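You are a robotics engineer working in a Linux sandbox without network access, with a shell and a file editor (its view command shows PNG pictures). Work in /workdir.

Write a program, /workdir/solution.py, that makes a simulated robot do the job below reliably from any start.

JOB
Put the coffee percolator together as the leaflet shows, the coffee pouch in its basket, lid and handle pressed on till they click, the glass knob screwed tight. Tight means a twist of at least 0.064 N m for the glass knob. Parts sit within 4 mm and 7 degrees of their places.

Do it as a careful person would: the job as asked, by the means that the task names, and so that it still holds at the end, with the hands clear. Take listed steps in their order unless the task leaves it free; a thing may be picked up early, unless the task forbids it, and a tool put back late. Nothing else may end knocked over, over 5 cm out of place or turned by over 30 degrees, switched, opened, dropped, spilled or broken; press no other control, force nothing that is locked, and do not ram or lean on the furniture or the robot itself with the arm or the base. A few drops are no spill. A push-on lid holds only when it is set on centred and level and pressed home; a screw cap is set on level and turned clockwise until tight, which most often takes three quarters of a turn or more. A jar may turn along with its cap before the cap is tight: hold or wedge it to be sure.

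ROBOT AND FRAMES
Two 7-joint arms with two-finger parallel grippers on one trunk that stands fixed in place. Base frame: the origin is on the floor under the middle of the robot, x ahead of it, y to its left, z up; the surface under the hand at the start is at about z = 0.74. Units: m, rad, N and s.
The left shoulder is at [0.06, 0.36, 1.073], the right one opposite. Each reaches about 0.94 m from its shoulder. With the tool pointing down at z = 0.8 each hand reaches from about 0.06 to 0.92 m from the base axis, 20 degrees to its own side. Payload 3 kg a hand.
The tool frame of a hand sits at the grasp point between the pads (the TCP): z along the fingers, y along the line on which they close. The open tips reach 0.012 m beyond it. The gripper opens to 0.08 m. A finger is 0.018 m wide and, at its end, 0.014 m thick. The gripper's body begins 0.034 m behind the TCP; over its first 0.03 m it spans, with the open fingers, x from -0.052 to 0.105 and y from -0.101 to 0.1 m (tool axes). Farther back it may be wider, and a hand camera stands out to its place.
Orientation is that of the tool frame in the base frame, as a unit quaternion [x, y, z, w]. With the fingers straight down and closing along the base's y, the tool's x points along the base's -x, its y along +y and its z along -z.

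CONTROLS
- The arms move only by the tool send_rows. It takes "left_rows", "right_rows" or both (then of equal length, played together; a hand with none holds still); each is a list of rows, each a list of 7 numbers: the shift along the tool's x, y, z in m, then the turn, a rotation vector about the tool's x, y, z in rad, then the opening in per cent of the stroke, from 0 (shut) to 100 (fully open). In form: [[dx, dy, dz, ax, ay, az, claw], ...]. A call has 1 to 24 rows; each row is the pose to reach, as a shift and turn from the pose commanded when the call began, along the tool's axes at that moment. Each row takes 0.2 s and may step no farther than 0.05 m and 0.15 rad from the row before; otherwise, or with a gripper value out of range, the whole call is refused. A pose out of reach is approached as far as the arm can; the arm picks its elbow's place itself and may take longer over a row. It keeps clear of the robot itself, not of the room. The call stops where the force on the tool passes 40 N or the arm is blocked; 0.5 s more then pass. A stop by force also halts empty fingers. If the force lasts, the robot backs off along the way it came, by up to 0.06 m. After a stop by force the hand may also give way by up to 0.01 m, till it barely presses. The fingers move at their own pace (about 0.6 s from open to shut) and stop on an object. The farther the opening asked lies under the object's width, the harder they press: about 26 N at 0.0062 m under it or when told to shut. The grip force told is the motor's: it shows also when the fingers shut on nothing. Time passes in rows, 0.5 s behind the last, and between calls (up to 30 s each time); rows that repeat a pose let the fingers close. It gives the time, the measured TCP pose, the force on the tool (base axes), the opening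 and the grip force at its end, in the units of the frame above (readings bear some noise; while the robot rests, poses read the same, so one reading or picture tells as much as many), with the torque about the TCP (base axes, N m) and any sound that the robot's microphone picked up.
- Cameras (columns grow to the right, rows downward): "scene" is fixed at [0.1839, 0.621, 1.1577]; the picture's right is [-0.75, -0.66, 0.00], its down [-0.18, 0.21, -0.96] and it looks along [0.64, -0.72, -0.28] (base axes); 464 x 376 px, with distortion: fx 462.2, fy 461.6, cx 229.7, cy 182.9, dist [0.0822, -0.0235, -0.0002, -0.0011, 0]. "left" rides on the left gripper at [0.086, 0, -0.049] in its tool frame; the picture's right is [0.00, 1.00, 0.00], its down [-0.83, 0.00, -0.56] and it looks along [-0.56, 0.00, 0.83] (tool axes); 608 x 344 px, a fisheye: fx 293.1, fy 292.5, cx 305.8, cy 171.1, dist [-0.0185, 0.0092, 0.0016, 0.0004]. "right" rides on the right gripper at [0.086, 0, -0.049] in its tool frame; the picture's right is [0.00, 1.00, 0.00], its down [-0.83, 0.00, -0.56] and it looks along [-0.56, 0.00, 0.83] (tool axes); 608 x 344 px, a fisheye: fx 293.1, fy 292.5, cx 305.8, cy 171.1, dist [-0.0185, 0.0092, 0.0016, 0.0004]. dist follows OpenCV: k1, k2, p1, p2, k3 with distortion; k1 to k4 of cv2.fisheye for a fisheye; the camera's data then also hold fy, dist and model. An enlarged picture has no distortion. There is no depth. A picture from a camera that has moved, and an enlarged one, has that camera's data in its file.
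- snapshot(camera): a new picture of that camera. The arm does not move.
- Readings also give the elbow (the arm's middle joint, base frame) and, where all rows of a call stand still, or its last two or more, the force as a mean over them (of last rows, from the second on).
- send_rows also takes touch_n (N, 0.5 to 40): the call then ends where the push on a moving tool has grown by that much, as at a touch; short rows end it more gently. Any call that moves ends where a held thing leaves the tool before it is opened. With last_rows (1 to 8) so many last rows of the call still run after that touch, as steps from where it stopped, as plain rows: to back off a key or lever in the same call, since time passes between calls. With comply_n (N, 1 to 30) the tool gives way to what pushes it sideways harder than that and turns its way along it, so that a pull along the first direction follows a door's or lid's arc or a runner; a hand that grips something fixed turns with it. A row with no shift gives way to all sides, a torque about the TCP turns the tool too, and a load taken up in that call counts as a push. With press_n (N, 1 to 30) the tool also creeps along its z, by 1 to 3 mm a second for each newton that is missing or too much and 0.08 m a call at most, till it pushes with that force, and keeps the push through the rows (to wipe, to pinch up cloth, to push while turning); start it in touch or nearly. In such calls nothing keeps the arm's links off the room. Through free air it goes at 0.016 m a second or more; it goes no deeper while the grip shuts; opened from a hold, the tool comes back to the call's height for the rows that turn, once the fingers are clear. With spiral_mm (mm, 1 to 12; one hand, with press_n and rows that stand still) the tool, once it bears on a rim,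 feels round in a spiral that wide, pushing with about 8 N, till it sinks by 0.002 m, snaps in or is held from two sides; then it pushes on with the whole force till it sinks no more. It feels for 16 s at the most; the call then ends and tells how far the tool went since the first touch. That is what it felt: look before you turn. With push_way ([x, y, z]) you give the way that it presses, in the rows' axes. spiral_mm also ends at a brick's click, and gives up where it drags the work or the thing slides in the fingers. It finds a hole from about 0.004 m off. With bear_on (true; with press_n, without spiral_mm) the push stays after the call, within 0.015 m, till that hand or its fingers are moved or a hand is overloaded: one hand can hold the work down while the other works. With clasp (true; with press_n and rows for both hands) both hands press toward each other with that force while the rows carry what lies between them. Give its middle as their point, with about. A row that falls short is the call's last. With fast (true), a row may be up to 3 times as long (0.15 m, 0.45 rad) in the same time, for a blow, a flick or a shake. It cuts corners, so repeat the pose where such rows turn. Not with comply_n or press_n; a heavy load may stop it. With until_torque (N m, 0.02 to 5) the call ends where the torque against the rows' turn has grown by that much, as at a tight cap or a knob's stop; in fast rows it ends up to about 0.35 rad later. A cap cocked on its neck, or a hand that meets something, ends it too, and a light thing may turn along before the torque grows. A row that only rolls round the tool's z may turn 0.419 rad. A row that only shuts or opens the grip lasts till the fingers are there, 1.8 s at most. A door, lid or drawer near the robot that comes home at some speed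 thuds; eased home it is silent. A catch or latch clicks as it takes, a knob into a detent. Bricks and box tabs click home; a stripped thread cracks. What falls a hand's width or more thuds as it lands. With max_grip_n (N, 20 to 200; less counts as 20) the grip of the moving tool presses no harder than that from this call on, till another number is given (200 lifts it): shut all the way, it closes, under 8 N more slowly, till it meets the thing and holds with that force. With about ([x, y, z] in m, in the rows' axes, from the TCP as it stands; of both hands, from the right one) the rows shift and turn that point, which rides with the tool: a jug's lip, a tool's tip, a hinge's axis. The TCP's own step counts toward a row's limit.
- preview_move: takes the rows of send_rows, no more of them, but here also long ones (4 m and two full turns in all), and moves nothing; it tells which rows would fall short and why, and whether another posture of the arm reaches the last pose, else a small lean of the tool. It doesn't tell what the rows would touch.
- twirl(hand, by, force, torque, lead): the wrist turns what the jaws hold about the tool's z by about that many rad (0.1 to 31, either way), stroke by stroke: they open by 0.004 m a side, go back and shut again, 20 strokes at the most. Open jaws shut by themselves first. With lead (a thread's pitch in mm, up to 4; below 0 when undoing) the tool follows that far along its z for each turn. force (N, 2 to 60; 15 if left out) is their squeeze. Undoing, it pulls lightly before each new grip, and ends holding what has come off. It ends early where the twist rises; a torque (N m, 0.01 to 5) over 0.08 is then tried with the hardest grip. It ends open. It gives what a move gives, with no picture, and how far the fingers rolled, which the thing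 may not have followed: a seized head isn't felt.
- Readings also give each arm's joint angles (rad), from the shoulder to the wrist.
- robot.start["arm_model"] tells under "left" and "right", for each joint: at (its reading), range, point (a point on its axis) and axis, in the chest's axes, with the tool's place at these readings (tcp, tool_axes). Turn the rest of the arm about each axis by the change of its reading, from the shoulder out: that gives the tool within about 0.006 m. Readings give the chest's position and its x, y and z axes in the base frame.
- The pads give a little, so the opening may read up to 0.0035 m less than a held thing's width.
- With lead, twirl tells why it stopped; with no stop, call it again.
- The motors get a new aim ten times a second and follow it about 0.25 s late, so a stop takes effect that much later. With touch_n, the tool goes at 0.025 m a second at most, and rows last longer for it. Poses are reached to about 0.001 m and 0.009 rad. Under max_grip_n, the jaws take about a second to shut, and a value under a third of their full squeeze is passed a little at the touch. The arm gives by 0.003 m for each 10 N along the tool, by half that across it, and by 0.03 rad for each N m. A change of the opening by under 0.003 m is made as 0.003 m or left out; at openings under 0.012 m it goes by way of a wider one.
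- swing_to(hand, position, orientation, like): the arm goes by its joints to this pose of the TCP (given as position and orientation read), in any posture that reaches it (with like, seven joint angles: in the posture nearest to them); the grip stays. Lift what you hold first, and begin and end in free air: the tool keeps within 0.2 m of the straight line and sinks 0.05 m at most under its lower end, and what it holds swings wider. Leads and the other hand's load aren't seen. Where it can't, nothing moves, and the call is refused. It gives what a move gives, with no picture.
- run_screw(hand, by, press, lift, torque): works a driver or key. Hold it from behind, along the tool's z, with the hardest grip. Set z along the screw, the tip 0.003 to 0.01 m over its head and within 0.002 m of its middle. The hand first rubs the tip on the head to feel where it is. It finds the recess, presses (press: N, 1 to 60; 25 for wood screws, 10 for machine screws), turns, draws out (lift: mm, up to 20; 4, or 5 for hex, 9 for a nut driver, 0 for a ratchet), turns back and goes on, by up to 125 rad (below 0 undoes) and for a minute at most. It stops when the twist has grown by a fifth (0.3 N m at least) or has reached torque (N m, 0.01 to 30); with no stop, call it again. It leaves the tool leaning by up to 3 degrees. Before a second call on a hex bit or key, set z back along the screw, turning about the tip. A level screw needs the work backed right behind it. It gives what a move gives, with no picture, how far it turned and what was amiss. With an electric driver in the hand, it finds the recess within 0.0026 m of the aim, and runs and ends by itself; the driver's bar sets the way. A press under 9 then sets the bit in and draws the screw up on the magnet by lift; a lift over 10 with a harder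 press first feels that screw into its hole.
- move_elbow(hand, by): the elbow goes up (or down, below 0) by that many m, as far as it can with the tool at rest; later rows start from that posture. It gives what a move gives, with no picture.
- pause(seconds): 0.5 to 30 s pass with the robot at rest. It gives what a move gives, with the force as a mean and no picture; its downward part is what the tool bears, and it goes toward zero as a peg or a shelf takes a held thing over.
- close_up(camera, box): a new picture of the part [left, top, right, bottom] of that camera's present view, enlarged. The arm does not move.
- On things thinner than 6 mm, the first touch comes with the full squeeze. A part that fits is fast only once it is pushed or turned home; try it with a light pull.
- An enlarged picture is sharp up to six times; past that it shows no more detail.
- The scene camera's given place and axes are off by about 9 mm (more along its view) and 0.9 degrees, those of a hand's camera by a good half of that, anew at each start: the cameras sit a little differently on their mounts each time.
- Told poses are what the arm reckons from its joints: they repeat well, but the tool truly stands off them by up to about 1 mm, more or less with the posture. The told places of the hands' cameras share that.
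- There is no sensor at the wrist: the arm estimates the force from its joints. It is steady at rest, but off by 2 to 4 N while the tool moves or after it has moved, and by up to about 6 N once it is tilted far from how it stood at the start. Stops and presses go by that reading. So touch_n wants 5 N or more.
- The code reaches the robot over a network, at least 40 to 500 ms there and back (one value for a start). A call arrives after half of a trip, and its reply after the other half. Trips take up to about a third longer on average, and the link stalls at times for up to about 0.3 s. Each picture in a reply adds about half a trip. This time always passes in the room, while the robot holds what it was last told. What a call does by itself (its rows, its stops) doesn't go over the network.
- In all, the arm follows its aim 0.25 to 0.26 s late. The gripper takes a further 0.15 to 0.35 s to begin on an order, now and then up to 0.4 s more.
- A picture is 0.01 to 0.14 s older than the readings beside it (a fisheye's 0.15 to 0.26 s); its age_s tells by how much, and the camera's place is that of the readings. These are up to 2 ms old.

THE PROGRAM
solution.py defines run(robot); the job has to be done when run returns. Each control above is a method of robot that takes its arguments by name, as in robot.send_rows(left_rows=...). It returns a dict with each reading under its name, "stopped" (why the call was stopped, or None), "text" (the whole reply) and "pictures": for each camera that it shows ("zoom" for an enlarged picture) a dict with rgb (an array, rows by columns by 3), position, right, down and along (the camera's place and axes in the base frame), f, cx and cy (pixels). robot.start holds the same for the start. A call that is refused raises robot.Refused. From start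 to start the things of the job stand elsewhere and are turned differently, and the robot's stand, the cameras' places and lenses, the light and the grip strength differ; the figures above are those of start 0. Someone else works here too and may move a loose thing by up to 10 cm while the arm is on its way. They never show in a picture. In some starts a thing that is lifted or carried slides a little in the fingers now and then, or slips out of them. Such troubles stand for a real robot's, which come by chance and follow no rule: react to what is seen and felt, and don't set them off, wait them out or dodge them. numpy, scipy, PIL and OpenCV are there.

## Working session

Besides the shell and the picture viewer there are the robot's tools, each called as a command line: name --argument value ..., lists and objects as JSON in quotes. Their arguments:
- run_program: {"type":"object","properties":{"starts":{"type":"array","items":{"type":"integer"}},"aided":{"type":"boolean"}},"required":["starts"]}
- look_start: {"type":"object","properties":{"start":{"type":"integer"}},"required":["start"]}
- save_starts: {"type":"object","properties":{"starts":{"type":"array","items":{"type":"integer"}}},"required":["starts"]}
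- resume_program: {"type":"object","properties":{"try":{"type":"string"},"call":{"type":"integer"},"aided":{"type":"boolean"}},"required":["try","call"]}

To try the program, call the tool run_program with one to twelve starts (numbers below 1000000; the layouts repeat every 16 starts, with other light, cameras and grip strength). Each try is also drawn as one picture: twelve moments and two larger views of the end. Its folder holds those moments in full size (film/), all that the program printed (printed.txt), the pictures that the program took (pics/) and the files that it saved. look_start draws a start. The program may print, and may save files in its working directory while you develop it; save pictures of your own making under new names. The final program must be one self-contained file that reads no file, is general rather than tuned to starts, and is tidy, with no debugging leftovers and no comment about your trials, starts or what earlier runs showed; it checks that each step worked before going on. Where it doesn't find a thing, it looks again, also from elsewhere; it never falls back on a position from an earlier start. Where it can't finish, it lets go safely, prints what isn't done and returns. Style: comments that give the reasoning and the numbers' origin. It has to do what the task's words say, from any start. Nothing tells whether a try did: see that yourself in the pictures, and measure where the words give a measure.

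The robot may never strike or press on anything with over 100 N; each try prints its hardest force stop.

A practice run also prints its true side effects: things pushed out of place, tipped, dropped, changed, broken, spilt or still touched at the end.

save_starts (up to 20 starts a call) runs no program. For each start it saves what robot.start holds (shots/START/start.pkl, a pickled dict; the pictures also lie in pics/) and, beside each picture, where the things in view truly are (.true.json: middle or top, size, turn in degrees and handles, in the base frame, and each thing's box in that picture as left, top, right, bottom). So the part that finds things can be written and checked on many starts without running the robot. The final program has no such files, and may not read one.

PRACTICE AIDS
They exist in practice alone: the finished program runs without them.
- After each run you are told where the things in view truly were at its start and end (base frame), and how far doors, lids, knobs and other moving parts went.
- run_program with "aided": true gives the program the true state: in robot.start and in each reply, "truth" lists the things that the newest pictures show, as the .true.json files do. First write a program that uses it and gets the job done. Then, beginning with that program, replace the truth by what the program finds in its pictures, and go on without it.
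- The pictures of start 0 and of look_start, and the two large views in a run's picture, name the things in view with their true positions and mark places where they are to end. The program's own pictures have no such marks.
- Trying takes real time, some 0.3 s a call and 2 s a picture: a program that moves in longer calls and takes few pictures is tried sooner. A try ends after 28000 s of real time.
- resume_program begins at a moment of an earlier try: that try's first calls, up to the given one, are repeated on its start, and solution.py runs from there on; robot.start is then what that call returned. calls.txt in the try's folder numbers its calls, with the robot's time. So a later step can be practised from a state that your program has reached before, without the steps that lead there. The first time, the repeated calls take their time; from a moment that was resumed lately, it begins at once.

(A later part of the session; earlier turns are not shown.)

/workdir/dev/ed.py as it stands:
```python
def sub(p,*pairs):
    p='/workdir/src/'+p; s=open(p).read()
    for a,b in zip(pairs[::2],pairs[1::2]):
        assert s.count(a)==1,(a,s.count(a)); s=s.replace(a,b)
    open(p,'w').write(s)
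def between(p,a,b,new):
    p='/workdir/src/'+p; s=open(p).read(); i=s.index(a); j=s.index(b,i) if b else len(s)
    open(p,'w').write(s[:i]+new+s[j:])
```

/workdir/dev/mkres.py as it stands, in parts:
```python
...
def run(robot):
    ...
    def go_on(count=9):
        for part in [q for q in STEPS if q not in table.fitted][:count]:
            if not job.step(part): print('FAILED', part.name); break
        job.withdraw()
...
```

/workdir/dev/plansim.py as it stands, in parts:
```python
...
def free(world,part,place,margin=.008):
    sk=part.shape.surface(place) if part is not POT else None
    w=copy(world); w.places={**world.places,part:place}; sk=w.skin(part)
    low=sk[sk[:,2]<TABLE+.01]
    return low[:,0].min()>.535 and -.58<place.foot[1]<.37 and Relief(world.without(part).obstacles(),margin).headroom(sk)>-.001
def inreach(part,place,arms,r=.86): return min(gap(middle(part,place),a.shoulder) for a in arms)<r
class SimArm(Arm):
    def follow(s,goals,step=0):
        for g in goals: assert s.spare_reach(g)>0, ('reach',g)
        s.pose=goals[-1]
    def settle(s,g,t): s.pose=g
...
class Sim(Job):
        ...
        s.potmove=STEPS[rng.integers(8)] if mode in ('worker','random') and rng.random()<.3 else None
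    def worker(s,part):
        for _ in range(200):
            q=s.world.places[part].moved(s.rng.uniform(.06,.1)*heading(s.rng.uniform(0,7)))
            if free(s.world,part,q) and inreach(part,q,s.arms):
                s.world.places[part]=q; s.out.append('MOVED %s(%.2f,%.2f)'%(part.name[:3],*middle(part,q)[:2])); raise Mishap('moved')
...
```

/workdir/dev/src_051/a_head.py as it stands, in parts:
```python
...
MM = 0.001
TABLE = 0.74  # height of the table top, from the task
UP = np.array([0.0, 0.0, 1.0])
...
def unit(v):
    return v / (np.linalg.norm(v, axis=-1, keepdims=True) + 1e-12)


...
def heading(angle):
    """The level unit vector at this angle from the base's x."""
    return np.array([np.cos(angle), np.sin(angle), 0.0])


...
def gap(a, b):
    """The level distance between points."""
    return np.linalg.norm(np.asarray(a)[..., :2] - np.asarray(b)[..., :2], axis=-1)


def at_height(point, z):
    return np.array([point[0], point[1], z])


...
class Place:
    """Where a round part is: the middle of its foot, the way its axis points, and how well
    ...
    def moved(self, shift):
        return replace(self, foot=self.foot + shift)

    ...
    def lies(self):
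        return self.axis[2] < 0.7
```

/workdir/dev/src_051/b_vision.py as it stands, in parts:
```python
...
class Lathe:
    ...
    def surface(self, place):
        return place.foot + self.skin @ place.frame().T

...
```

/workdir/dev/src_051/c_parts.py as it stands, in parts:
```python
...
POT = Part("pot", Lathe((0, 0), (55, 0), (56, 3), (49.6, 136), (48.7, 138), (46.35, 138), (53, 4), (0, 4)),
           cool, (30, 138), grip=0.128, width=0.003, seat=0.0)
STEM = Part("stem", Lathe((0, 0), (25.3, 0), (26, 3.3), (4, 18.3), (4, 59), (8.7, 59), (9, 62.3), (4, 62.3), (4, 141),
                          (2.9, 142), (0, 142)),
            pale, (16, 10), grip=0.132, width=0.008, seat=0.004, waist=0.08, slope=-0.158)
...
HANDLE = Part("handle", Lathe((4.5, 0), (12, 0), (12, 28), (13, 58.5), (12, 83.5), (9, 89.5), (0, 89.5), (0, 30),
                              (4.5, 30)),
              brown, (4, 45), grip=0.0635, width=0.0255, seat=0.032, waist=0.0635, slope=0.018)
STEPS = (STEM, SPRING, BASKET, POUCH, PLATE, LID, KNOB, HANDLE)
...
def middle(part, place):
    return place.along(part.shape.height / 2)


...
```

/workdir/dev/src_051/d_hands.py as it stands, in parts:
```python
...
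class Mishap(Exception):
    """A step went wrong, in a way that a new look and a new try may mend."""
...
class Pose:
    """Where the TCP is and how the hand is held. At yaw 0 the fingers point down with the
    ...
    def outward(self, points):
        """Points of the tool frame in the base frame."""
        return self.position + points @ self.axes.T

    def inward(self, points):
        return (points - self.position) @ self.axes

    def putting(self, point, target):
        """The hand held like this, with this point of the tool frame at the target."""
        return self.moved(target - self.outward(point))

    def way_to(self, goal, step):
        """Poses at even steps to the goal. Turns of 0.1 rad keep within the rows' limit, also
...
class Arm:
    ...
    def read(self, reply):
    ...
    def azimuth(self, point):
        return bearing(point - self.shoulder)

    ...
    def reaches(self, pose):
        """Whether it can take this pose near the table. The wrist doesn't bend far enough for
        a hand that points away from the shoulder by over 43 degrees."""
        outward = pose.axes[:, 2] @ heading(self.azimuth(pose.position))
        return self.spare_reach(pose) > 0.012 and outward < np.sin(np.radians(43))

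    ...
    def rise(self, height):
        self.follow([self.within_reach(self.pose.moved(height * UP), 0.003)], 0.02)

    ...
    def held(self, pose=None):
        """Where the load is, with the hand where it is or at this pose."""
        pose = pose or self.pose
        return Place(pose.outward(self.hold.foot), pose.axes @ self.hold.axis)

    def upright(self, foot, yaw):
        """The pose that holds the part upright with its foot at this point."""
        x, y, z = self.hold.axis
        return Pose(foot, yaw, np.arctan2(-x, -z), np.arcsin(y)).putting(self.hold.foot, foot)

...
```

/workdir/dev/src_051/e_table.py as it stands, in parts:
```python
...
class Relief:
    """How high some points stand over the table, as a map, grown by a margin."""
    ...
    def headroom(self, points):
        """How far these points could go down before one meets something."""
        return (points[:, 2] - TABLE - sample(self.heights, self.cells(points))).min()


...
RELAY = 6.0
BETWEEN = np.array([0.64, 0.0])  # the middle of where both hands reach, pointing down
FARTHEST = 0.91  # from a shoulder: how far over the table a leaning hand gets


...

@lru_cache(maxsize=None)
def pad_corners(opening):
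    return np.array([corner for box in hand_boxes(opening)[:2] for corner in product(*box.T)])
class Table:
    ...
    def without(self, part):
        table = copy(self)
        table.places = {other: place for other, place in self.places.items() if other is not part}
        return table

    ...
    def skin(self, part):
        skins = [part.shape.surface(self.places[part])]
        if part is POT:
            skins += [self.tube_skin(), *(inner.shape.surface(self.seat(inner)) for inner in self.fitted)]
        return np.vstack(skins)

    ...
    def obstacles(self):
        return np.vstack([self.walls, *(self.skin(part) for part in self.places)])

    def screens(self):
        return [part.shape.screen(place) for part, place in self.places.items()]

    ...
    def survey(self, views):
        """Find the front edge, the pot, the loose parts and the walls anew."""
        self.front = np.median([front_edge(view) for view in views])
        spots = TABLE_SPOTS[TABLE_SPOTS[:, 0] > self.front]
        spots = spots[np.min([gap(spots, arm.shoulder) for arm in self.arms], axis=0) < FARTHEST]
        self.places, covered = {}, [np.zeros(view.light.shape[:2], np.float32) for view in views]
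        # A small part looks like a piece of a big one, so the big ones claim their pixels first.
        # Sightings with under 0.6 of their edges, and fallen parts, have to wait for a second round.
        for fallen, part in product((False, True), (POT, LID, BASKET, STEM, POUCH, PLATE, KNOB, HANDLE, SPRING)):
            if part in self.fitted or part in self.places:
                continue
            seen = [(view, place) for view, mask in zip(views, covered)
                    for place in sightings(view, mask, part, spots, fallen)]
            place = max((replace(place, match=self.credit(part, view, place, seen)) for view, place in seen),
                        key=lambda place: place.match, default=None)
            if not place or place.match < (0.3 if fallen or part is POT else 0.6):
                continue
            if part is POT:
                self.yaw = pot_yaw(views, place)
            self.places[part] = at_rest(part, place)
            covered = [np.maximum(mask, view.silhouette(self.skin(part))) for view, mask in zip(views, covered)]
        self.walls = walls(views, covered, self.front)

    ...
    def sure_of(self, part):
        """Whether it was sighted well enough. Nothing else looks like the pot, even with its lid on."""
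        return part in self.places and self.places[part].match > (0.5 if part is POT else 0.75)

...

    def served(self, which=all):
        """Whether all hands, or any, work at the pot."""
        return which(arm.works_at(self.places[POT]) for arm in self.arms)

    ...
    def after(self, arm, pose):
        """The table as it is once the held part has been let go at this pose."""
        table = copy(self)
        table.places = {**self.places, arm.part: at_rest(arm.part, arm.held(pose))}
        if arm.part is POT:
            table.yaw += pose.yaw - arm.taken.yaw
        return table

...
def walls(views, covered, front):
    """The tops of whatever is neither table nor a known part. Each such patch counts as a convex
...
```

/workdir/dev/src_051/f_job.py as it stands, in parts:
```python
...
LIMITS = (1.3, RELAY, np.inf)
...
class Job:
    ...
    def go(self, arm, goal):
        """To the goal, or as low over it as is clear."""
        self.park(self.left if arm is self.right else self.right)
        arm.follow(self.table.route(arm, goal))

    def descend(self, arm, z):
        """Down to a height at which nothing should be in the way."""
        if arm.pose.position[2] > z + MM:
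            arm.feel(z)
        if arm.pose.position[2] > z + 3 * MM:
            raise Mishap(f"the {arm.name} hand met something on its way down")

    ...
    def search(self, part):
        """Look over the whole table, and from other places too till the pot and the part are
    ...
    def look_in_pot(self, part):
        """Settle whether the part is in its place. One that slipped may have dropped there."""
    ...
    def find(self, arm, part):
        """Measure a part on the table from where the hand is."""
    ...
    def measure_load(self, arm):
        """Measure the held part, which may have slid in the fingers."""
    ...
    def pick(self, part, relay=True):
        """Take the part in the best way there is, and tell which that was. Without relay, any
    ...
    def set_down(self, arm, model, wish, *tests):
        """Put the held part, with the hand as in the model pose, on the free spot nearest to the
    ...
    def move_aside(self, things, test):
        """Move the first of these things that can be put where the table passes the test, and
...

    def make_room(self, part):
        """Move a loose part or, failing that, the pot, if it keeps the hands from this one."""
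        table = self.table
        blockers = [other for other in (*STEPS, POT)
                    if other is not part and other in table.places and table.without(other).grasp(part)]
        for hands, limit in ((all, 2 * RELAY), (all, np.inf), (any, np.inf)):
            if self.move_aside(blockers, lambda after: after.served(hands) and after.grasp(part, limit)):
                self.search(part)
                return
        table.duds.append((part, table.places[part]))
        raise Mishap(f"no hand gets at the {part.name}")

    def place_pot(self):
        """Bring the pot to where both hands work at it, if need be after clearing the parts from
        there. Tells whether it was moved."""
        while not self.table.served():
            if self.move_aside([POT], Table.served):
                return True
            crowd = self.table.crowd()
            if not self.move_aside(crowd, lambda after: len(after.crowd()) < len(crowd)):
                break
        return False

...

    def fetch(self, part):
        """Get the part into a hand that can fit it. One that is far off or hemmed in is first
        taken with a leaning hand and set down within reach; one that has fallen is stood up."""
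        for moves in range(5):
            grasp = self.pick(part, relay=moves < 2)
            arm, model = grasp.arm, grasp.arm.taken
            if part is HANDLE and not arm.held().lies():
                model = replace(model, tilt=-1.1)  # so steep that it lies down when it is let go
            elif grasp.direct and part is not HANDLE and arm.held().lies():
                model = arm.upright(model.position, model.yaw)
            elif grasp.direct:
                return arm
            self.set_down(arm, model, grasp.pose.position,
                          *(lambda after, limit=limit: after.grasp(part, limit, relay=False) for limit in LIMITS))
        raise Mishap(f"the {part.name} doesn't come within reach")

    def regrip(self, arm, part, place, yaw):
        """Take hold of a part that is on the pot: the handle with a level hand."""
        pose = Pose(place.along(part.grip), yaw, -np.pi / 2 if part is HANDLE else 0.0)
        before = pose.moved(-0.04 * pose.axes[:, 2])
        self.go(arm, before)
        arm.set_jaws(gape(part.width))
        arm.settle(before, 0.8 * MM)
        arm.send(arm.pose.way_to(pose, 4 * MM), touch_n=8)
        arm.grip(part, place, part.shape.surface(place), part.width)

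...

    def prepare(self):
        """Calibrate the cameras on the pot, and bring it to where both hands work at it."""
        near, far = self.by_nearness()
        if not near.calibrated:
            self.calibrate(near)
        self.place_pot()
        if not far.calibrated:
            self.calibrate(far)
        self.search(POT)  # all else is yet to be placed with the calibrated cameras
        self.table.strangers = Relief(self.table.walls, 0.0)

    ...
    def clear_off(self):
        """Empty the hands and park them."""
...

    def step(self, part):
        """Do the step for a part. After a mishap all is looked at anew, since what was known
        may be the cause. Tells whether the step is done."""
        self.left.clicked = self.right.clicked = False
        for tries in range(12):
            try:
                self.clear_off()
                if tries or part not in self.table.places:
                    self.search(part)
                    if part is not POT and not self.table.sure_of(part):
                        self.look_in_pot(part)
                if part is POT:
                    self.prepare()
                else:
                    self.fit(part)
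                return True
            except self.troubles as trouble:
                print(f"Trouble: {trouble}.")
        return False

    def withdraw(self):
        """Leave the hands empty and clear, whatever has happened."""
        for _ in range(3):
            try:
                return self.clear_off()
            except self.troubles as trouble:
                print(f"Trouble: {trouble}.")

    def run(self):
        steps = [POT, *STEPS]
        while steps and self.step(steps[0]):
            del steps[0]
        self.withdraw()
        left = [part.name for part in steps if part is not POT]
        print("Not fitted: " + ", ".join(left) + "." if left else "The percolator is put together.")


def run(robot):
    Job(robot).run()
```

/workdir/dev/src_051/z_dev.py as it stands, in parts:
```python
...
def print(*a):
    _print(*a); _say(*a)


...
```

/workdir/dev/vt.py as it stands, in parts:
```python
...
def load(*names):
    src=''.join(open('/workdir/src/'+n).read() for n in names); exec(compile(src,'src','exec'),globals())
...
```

```bash
cd /workdir && python3 - <<'EOF'
exec(open('dev/ed.py').read())
sub('e_table.py',
'''FARTHEST = 0.91  # from a shoulder: how far over the table a leaning hand gets
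''','''# How far over the table from its shoulder a hand gets: pointing down, leaning, and with the stem.
NEAR, FAR, FARTHEST = 0.79, 0.87, 0.97
''',
'''@lru_cache(maxsize=None)
def pad_corners''','''def hoeing(hold, yaw, point):
    """The pose that holds the stem out like a hoe, with the lower edge of its foot at the point.
    The hand leans as far as it can, 42 degrees; the foot's cone then stands about upright."""
    pose = Pose(np.zeros(3), yaw, np.radians(42))
    down = pose.inward(-UP)
    return pose.putting(hold.foot + STEM.shape.radius * unit(down - (down @ hold.axis) * hold.axis), point)


@lru_cache(maxsize=None)
def pad_corners''',
'''        spots = spots[np.min([gap(spots, arm.shoulder) for arm in self.arms], axis=0) < FARTHEST]
''','''        spots = spots[self.distance(spots) < FARTHEST]
''',
'''    def screens(self):
''','''    def distance(self, points):
        """The level distance from the nearer shoulder."""
        return np.min([gap(points, arm.shoulder) for arm in self.arms], axis=0)

    def screens(self):
''',
'''    def served(self, which=all):
''','''    def outliers(self):
        """The loose parts that only a leaning hand gets at, if any does. The stem, which is to
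        rake them in, doesn't count."""
        return [part for part, place in self.places.items()
                if part not in (POT, STEM) and self.distance(middle(part, place)) > NEAR]

    def stroke(self, arm, part):
        """The poses between which this hand, holding the stem, draws in a part that is too far
        off for the fingers; or None. The foot passes 5 mm over the table."""
        centre = at_height(middle(part, self.places[part]), TABLE + 5 * MM)
        if part not in self.outliers() or self.distance(centre) < FAR - 0.02:
            return None
        hold = arm.hold if arm.part else Place(STEM.grip * UP, -UP)
        hoe = STEM.shape.surface(hold)
        own, others = Relief(self.skin(part), 2 * MM), Relief(self.without(STEM).without(part).obstacles(), 5 * MM)
        for yaw in arm.azimuth(centre) + np.array([0, 0.2, -0.2, 0.4, -0.4]):
            backward = (hoeing(hold, yaw, centre + out * heading(yaw)) for out in np.arange(0, 0.1, 2 * MM))
            start = next(pose for pose in backward if own.headroom(pose.outward(hoe)) > 0)
            end = hoeing(hold, yaw, centre - (gap(centre, arm.shoulder) - FAR + 0.04) * heading(yaw))
            if arm.reaches(start) and all(others.headroom(np.vstack([arm.skin(pose, STEM.width), pose.outward(hoe)])) > 0
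                                          for pose in [start, *start.way_to(end, 0.02)]):
                return start, end
        return None

    def rakes(self, part):
        """Whether the hand that would take the stem can draw the part in with it."""
        grasp = STEM in self.places and not self.places[STEM].lies() and self.grasp(STEM, relay=False)
        return grasp and self.stroke(grasp.arm, part)

    def served(self, which=all):
''')
between('f_job.py','    def make_room(self, part):','    def place_pot(self):','''    def rake(self, part):
        """Draw the part in with the stem's foot, slowly, so that it neither tips nor rolls away."""
        table, arm = self.table, self.pick(STEM, relay=False).arm

        def plan():
            stroke = table.stroke(arm, part)
            if not stroke:
                raise Mishap(f"the stem doesn't get behind the {part.name}")
            return stroke

        self.go(arm, plan()[0])
        self.find(arm, part)
        self.measure_load(arm)
        start, end = plan()
        arm.settle(replace(start, position=at_height(start.position, arm.pose.position[2])), MM)
        self.descend(arm, start.position[2])
        arm.follow([end], 4 * MM)
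        table.places[part] = table.places[part].moved(end.position - start.position)
        arm.rise(0.07)
        self.set_down(arm, arm.taken, arm.taken.position, lambda after: after.grasp(STEM))

    def make_room(self, part):
        """For a part that no hand gets at: rake it in, or move the loose part or, failing that,
        the pot that keeps the hands from it, or bring the stem to the hand that can rake it."""
        table = self.table

        def opens(after, limit=np.inf):
            return after.grasp(part, limit) or after.rakes(part)

        blockers = [other for other in (*STEPS, POT) if other is not part and other in table.places
                    and (opens(table.without(other)) or other is STEM and any(table.stroke(arm, part) for arm in self.arms))]
        if table.rakes(part):
            self.rake(part)
        elif not any(self.move_aside(blockers, lambda after: after.served(hands) and opens(after, limit))
                     for hands, limit in ((all, 2 * RELAY), (all, np.inf), (any, np.inf))):
            table.duds.append((part, table.places[part]))
            raise Mishap(f"no hand gets at the {part.name}")
        self.search(part)

''')
between('f_job.py','    def fetch(self, part):','    def regrip(self','''    def relay(self, grasp):
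        """Set the held part down such that it can go on to the pot: within reach, and standing
        or, if it is the handle, lying."""
        arm, part, model = grasp.arm, grasp.arm.part, grasp.arm.taken
        if part is HANDLE and not arm.held().lies():
            model = replace(model, tilt=-1.1)  # so steep that it lies down when it is let go
        elif grasp.direct and part is not HANDLE and arm.held().lies():
            model = arm.upright(model.position, model.yaw)
        self.set_down(arm, model, grasp.pose.position,
                      *(lambda after, limit=limit: after.grasp(part, limit, relay=False) for limit in LIMITS))

    def draw_in(self, part):
        """Bring a far part within easy reach."""
        if part in self.table.outliers():
            self.relay(self.pick(part))

    def fetch(self, part):
        """Get the part into a hand that can fit it. One that is far off or hemmed in is first
        taken with a leaning hand and set down within reach; one that has fallen is stood up."""
        for moves in range(5):
            grasp = self.pick(part, relay=moves < 2)
            if grasp.direct and grasp.arm.held().lies() == (part is HANDLE):
                return grasp.arm
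            self.relay(grasp)
        raise Mishap(f"the {part.name} doesn't come within reach")

''')
between('f_job.py','    def step(self, part):','    def withdraw(self):','''    def step(self, action, part):
        """Do something with a part. After a mishap all is looked at anew, since what was known
        may be the cause. Tells whether it is done."""
        self.left.clicked = self.right.clicked = False
        for tries in range(12):
            try:
                self.clear_off()
                if tries or part not in self.table.places:
                    self.search(part)
                    if action == self.fit and not self.table.sure_of(part):
                        self.look_in_pot(part)
                action(part)
                return True
            except self.troubles as trouble:
                print(f"Trouble: {trouble}.")
        return False

''')
between('f_job.py','''    def run(self):''','''def run(robot):''','''    def run(self):
        left = list(STEPS)
        if self.step(self.prepare, POT):
            # The far parts come first: only while the stem is loose is there a rake for them.
            for part in self.table.outliers():
                self.step(self.draw_in, part)
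            while left and self.step(self.fit, left[0]):
                del left[0]
        self.withdraw()
        print(f"Not fitted: {', '.join(part.name for part in left)}." if left else "The percolator is put together.")


''')
sub('f_job.py','    def prepare(self):','    def prepare(self, pot):','''        self.search(POT)  # all else''','''        self.search(pot)  # all else''')
s=open('dev/mkres.py').read().replace('job.step(part)','job.step(job.fit, part)'); open('dev/mkres.py','w').write(s)
EOF
./build.sh; python3 dev/lint.py | tail -2; sed -n 60,200p dev/plansim.py | cut -c1-260
```

```text
1828 solution.py
brown {'warmth'}
long [1091, 1498]
        s.table.places[part]=s.world.places[part]; return s.table.places[part]
    def pick(s,part,**k):
        g=Job.pick(s,part,**k); s.picks+=1; s.out.append('%s:%s%s%.0f'%(part.name[:3],g.arm.name[0],'' if g.direct else '*',g.cost)); return g
    def thread(s,arm):
        part=arm.part
        assert arm.works_at(s.world.places[POT]) or part is HANDLE, 'no work'
        if part in s.slips:
            s.slips.discard(part)
            for _ in range(500):
                a=s.rng.random(); c=at_height(a*arm.taken.position+(1-a)*s.world.places[POT].foot,TABLE)+s.rng.normal(0,.025,3)*[1,1,0]
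                q=resting_places(part,True); q=q[0 if s.rng.random()<.3 else s.rng.integers(len(q))].moved(c)
                if free(s.world,part,q,.001) and inreach(part,q,s.arms,.88): break
            s.world.places[part]=q; arm.part=None; s.out.append('SLIP %s(%.2f,%.2f)%s'%(part.name[:3],*middle(part,q)[:2],'L%.0f'%np.degrees(bearing(q.axis)) if q.lies() else '')); raise Mishap('slip')
        arm.part=None
    put_lid=put_knob=put_handle=thread
    def screw(s,arm):
        if s.world.room()<.115: s.out.append('SWEPT')
        s.world.yaw=s.table.yaw=HANDLE_YAW
    def is_seated(s,arm,part): return True
    def fit(s,part):
        if part is s.potmove: s.potmove=None; s.worker(POT)
        Job.fit(s,part)
if __name__=='__main__':
    import builtins
    for seed in range(int(sys.argv[1]),int(sys.argv[2])):
        j=Sim(seed,sys.argv[3] if len(sys.argv)>3 else 'plain'); t0=time.time(); msgs=[]
        print=lambda t: msgs.append(t)
        try: j.run()
        except Exception as e:
            import traceback; msgs.append('CRASH '+traceback.format_exc()[-400:])
        tr=[m for m in msgs[:-1] if m not in('Trouble: moved.','Trouble: slip.')]
        builtins.print(seed,'OK' if 'put together' in msgs[-1] else 'FAIL '+msgs[-1],j.picks,'%.0fs'%(time.time()-t0),*j.out[:45],*sorted(set(tr)),flush=True)
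```

```bash
cd /workdir && python3 - <<'EOF'
exec(open('dev/ed.py').read())
between('e_table.py','    def stroke(self, arm, part):','    def rakes(self, part):','''    def stroke(self, arm, part):
        """The poses between which this hand, holding the stem, draws in a part that is about as
        far off as the fingers get, or farther; or None. The foot passes 5 mm over the table."""
        centre = at_height(middle(part, self.places[part]), TABLE + 5 * MM)
        if part not in self.outliers() or self.distance(centre) < FAR - 0.02:
            return None
        hold = Place(STEM.grip * UP, -UP) if STEM in self.places else arm.hold
        hoe = STEM.shape.surface(hold)
        own, others = Relief(self.skin(part), 2 * MM), Relief(self.without(STEM).without(part).obstacles(), 5 * MM)
        for yaw in arm.azimuth(centre) + np.array([0, 0.2, -0.2, 0.4, -0.4]):
            behind = (hoeing(hold, yaw, centre + out * heading(yaw)) for out in np.arange(0, 0.2, 2 * MM))
            start = next(pose for pose in behind if own.headroom(pose.outward(hoe)) > 0)
            end = hoeing(hold, yaw, centre - (gap(centre, arm.shoulder) - FAR + 0.04) * heading(yaw))
            bodies = (np.vstack([arm.skin(pose, STEM.width), pose.outward(hoe)]) for pose in end.way_to(start, 0.01))
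            if arm.reaches(start) and all(others.headroom(body) > 0 for body in bodies):
                return start, end
        return None

''')
sub('f_job.py','''        blockers = [other for other in (*STEPS, POT) if other is not part and other in table.places
                    and (opens(table.without(other)) or other is STEM and any(table.stroke(arm, part) for arm in self.arms))]
''','''        others = [other for other in (*STEPS, POT) if other is not part and other in table.places]
        blockers = [other for other in others if opens(table.without(other))]
        if STEM in others and any(table.stroke(arm, part) for arm in self.arms):
            blockers.append(STEM)
''')
s=open('dev/plansim.py').read()
s=s.replace("""    def worker(s,part):
        for _ in range(200):""","""        s.far=mode=='far'
        if s.far: s.moves=set(w.outliers())
    def measure_load(s,arm): pass
    def set_down(s,arm,*a):
        for p in s.table.places:
            if p is not POT and gap(s.table.places[p].foot,s.world.places[p].foot)>.02:
                s.world.places[p]=s.table.places[p]; s.out.append('RAKED %s(%.2f,%.2f)'%(p.name[:3],*middle(p,s.world.places[p])[:2]))
        Job.set_down(s,arm,*a)
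    def worker(s,part):
        for _ in range(200*s.far):
            q=s.world.places[part].moved(s.rng.uniform(.05,.1)*heading(s.rng.uniform(0,7)))
            if free(s.world,part,q,.015) and not inreach(part,q,s.arms,.876) and middle(part,q)[0]<.93:
                s.world.places[part]=q; s.out.append('MOVED %s(%.3f,%.3f)d%.3f'%(part.name[:3],*middle(part,q)[:2],s.world.distance(middle(part,q)))); raise Mishap('moved')
        for _ in range(200):""")
open('dev/plansim.py','w').write(s)
EOF
./build.sh; python3 dev/lint.py | tail -1; (timeout 550 python3 dev/plansim.py 0 48 far > /tmp/p0.txt 2>&1 &) ; timeout 550 python3 dev/plansim.py 0 16 plain > /tmp/p1.txt 2>&1; sleep 45; bash /tmp/ps.sh | cut -c1-330; grep -c RAKED /tmp/p0.txt
```

```text
1830 solution.py
long []
== 16 runs, 13 ok; mean picks 10.7692
5 FAIL Not fitted: spring, basket, pouch, plate, lid, knob, handle. 2 9s pot:r1 ->pot(0.63,0.06) MOVED spr(0.885,0.059)d0.878 ste:l0 Trouble: no hand gets at the spring.
8 FAIL Not fitted: spring, basket, pouch, plate, lid, knob, handle. 1 9s MOVED spr(0.894,-0.085)d0.878 ste:l0 Trouble: no hand gets at the spring.
13 FAIL Not fitted: pouch, plate, lid, knob, handle. 4 10s pot:r0 ->pot(0.66,0.01) MOVED pou(0.896,0.065)d0.886 ste:l0 spr:l0 bas:l0 Trouble: no hand gets at the pouch.
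15 OK 13 10s pot:r1 ->pot(0.61,-0.16) ste:l2 MOVED han(0.895,0.038)d0.895 RAKED han(0.85,-0.03) ->ste(0.79,0.07) ste:l2 RAKED han(0.78,0.01) ->ste(0.79,0.09) han:r*8 ->han(0.70,-0.32) ste:l1 spr:r0 bas:l0 pou:l0 pla:r1 lid:r1 kno:r*9 ->kno(0.77,-0.18) kno:r1 han:r1
7 OK 13 8s pot:r1 ->pot(0.70,-0.03) ste:l*8 ->ste(0.81,0.15) ste:l1 bas:l0 ->bas(0.69,0.21) spr:l*12 ->spr(0.61,0.16) spr:l1 bas:l0 pou:l0 pla:r0 lid:r0 kno:r0 han:l*10 ->han(0.60,-0.15) han:r0
== 16 runs, 16 ok; mean picks 10.375
15 OK 12 8s pot:r1 ->pot(0.61,-0.16) ste:l2 RAKED han(0.78,0.01) ->ste(0.79,0.09) han:r*8 ->han(0.70,-0.32) ste:l1 spr:r0 bas:l0 pou:l0 pla:r1 lid:r1 kno:r*9 ->kno(0.77,-0.18) kno:r1 han:r1
7 OK 13 8s pot:r1 ->pot(0.70,-0.03) ste:l*8 ->ste(0.81,0.15) ste:l1 bas:l0 ->bas(0.69,0.21) spr:l*12 ->spr(0.61,0.16) spr:l1 bas:l0 pou:l0 pla:r0 lid:r0 kno:r0 han:l*10 ->han(0.60,-0.15) han:r0
4
```

```bash
cd /workdir && sleep 200; cut -c1-250 /tmp/p0.txt | grep -E "d0\.|FAIL"; grep RAKED /tmp/p1.txt | cut -c1-200; python3 - <<'EOF'
exec(open('/workdir/dev/vt.py').read())
W=pickle.load(open('/workdir/dev/walls.pkl','rb'))
for k in sorted(W):
    w=W[k]; m=(w[:,2]>.76)&(np.abs(w[:,1])<.35)
    print(k,' '.join('%.2f'%(w[m&(np.abs(w[:,1]-y)<.01),0].min() if (m&(np.abs(w[:,1]-y)<.01)).any() else 9) for y in np.arange(-.3,.31,.05)))
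EOF
```

```text
0 OK 11 5s MOVED bas(0.883,0.058)d0.876 bas:l*15 ->bas(0.65,0.10) MOVED pou(0.81,0.33) MOVED han(0.871,0.020)d0.880 ste:l0 RAKED han(0.81,0.09) ->ste(0.73,0.21) han:l*10 ->han(0.57,0.20) ste:l0 spr:l3 bas:l1 pou:l0 pla:r0 lid:r0 kno:r0 han:r0
1 OK 13 5s pot:r1 ->pot(0.70,-0.03) MOVED pou(0.928,0.239)d0.876 ste:r0 ->ste(0.58,0.09) ste:l0 RAKED pou(0.84,0.25) ->ste(0.58,0.09) pou:l*7 ->pou(0.82,0.26) MOVED lid(0.87,-0.31) lid:r*8 ->lid(0.82,-0.33) ste:l0 spr:l0 bas:l0 pou:l1 pla:r0 lid:r1 k
2 OK 12 4s pot:r1 ->pot(0.65,-0.09) ste:l0 MOVED spr(0.918,0.047)d0.913 RAKED spr(0.84,-0.01) ->ste(0.77,0.09) ste:l0 RAKED spr(0.79,0.02) ->ste(0.77,0.09) spr:l*13 ->spr(0.65,0.16) ste:l0 spr:l1 bas:l0 pou:l0 pla:r0 lid:r0 kno:r0 han:r0
5 FAIL Not fitted: spring, basket, pouch, plate, lid, knob, handle. 2 9s pot:r1 ->pot(0.63,0.06) MOVED spr(0.885,0.059)d0.878 ste:l0 Trouble: no hand gets at the spring.
8 FAIL Not fitted: spring, basket, pouch, plate, lid, knob, handle. 1 9s MOVED spr(0.894,-0.085)d0.878 ste:l0 Trouble: no hand gets at the spring.
11 OK 11 3s pot:r0 ->pot(0.61,-0.06) MOVED kno(0.929,-0.478)d0.877 kno:r*12 ->kno(0.82,-0.48) ste:l*10 ->ste(0.77,0.03) ste:l1 spr:r4 bas:l0 pou:l0 pla:r0 lid:r0 kno:r1 han:r0
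13 FAIL Not fitted: pouch, plate, lid, knob, handle. 4 10s pot:r0 ->pot(0.66,0.01) MOVED pou(0.896,0.065)d0.886 ste:l0 spr:l0 bas:l0 Trouble: no hand gets at the pouch.
15 OK 13 10s pot:r1 ->pot(0.61,-0.16) ste:l2 MOVED han(0.895,0.038)d0.895 RAKED han(0.85,-0.03) ->ste(0.79,0.07) ste:l2 RAKED han(0.78,0.01) ->ste(0.79,0.09) han:r*8 ->han(0.70,-0.32) ste:l1 spr:r0 bas:l0 pou:l0 pla:r1 lid:r1 kno:r*9 ->kno(0.77,-0.18
16 FAIL Not fitted: handle. 10 16s MOVED bas(0.885,0.062)d0.877 bas:l*15 ->bas(0.65,0.10) MOVED pou(0.925,0.220)d0.877 ste:l0 RAKED pou(0.84,0.23) ->ste(0.73,0.21) pou:l*10 ->pou(0.82,0.26) MOVED han(0.902,-0.035)d0.902 ste:l0 spr:l3 bas:l1 pou:l1 pl
18 OK 12 4s pot:r1 ->pot(0.65,-0.09) ste:l0 MOVED spr(0.899,0.028)d0.902 RAKED spr(0.84,-0.01) ->ste(0.77,0.09) ste:l0 RAKED spr(0.79,0.02) ->ste(0.77,0.09) spr:l*13 ->spr(0.65,0.16) ste:l0 spr:l1 bas:l0 pou:l0 pla:r0 lid:r0 kno:r0 han:r0
21 FAIL Not fitted: spring, basket, pouch, plate, lid, knob, handle. 2 9s pot:r1 ->pot(0.63,0.06) MOVED spr(0.872,0.018)d0.881 ste:l0 Trouble: no hand gets at the spring.
22 OK 9 2s MOVED han(0.927,-0.231)d0.877 han:r*12 ->han(0.81,-0.38) ste:r2 spr:l2 bas:l0 pou:l0 pla:r0 lid:r0 kno:r0 han:r1
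24 FAIL Not fitted: spring, basket, pouch, plate, lid, knob, handle. 1 8s MOVED spr(0.904,-0.105)d0.882 ste:l0 Trouble: no hand gets at the spring.
27 OK 12 9s pot:r0 ->pot(0.61,-0.06) MOVED kno(0.929,-0.493)d0.879 ste:l*10 ->ste(0.79,-0.06) ste:r2 RAKED kno(0.85,-0.48) ->ste(0.79,-0.06) kno:r*8 ->kno(0.82,-0.48) ste:r2 spr:r4 bas:l0 pou:l0 pla:r0 lid:r0 kno:r1 han:r0
29 FAIL Not fitted: pouch, plate, lid, knob, handle. 4 10s pot:r0 ->pot(0.66,0.01) MOVED pou(0.888,0.063)d0.880 ste:l0 spr:l0 bas:l0 Trouble: no hand gets at the pouch.
31 OK 13 8s pot:r1 ->pot(0.61,-0.16) ste:l2 MOVED han(0.872,0.020)d0.880 RAKED han(0.85,-0.03) ->ste(0.79,0.07) ste:l2 RAKED han(0.78,0.01) ->ste(0.79,0.09) han:r*8 ->han(0.70,-0.32) ste:l1 spr:r0 bas:l0 pou:l0 pla:r1 lid:r1 kno:r*9 ->kno(0.77,-0.18)
32 FAIL Not fitted: handle. 10 15s MOVED bas(0.884,0.055)d0.878 bas:l*16 ->bas(0.65,0.10) MOVED pou(0.929,0.216)d0.881 ste:l0 RAKED pou(0.84,0.23) ->ste(0.73,0.21) pou:l*10 ->pou(0.82,0.26) MOVED han(0.871,0.011)d0.883 ste:l0 spr:l3 bas:l1 pou:l1 pla
34 OK 12 3s pot:r1 ->pot(0.65,-0.09) ste:l0 MOVED spr(0.894,-0.016)d0.903 RAKED spr(0.84,-0.01) ->ste(0.77,0.09) ste:l0 RAKED spr(0.79,0.02) ->ste(0.77,0.09) spr:l*13 ->spr(0.65,0.16) ste:l0 spr:l1 bas:l0 pou:l0 pla:r0 lid:r0 kno:r0 han:r0
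37 FAIL Not fitted: spring, basket, pouch, plate, lid, knob, handle. 2 8s pot:r1 ->pot(0.63,0.06) MOVED spr(0.877,0.027)d0.882 ste:l0 Trouble: no hand gets at the spring.
38 OK 9 1s MOVED han(0.929,-0.248)d0.876 han:r*12 ->han(0.81,-0.38) ste:r2 spr:l2 bas:l0 pou:l0 pla:r0 lid:r0 kno:r0 han:r1
40 FAIL Not fitted: spring, basket, pouch, plate, lid, knob, handle. 1 7s MOVED spr(0.911,-0.105)d0.888 ste:l0 Trouble: no hand gets at the spring.
45 OK 11 17s pot:r0 ->pot(0.66,0.01) MOVED pou(0.889,0.076)d0.876 ste:l0 spr:l0 bas:l0 pot:r1 ->pot(0.63,0.03) pou:l*16 ->pou(0.79,0.12) pou:l1 pla:r0 lid:r0 kno:r0 han:r0 Trouble: no hand gets at the pouch.
47 OK 13 8s pot:r1 ->pot(0.61,-0.16) ste:l2 MOVED han(0.909,0.019)d0.915 RAKED han(0.85,-0.03) ->ste(0.79,0.07) ste:l2 RAKED han(0.78,0.01) ->ste(0.79,0.09) han:r*8 ->han(0.70,-0.32) ste:l1 spr:r0 bas:l0 pou:l0 pla:r1 lid:r1 kno:r*9 ->kno(0.77,-0.18)
2 OK 11 3s pot:r1 ->pot(0.65,-0.09) ste:l0 RAKED spr(0.79,0.02) ->ste(0.77,0.09) spr:l*13 ->spr(0.65,0.16) ste:l0 spr:l1 bas:l0 pou:l0 pla:r0 lid:r0 kno:r0 han:r0
15 OK 12 8s pot:r1 ->pot(0.61,-0.16) ste:l2 RAKED han(0.78,0.01) ->ste(0.79,0.09) han:r*8 ->han(0.70,-0.32) ste:l1 spr:r0 bas:l0 pou:l0 pla:r1 lid:r1 kno:r*9 ->kno(0.77,-0.18) kno:r1 han:r1
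1 9.00 9.00 0.93 0.93 0.92 0.91 0.91 0.91 0.91 0.91 9.00 9.00 9.00
3 9.00 0.99 0.99 0.98 0.97 0.97 0.96 0.96 0.95 0.95 9.00 9.00 9.00
4 0.94 0.94 0.94 0.95 0.96 0.96 9.00 9.00 9.00 9.00 9.00 9.00 9.00
5 0.99 0.91 0.91 0.91 0.91 0.91 0.91 0.91 0.92 0.94 9.00 9.00 9.00
7 0.89 0.89 0.88 0.88 0.88 0.88 0.88 9.00 9.00 9.00 9.00 9.00 9.00
8 0.93 0.93 0.94 0.94 0.94 0.94 0.94 0.95 9.00 9.00 9.00 9.00 9.00
9 9.00 9.00 0.93 0.93 0.94 0.95 0.96 0.97 0.97 0.99 1.00 9.00 9.00
11 9.00 9.00 9.00 0.95 0.94 0.94 0.93 0.93 0.93 0.93 0.93 0.97 9.00
12 9.00 1.02 1.01 1.00 0.99 0.98 0.97 0.96 0.96 0.94 1.05 9.00 9.00
13 9.00 9.00 0.95 0.95 0.95 0.95 0.95 0.95 0.95 0.95 0.97 9.00 9.00
14 9.00 0.96 0.94 0.94 0.94 0.93 0.93 0.92 0.92 0.92 9.00 9.00 9.00
15 0.96 0.96 0.95 0.94 0.94 0.93 0.96 9.00 9.00 9.00 9.00 9.00 9.00
```

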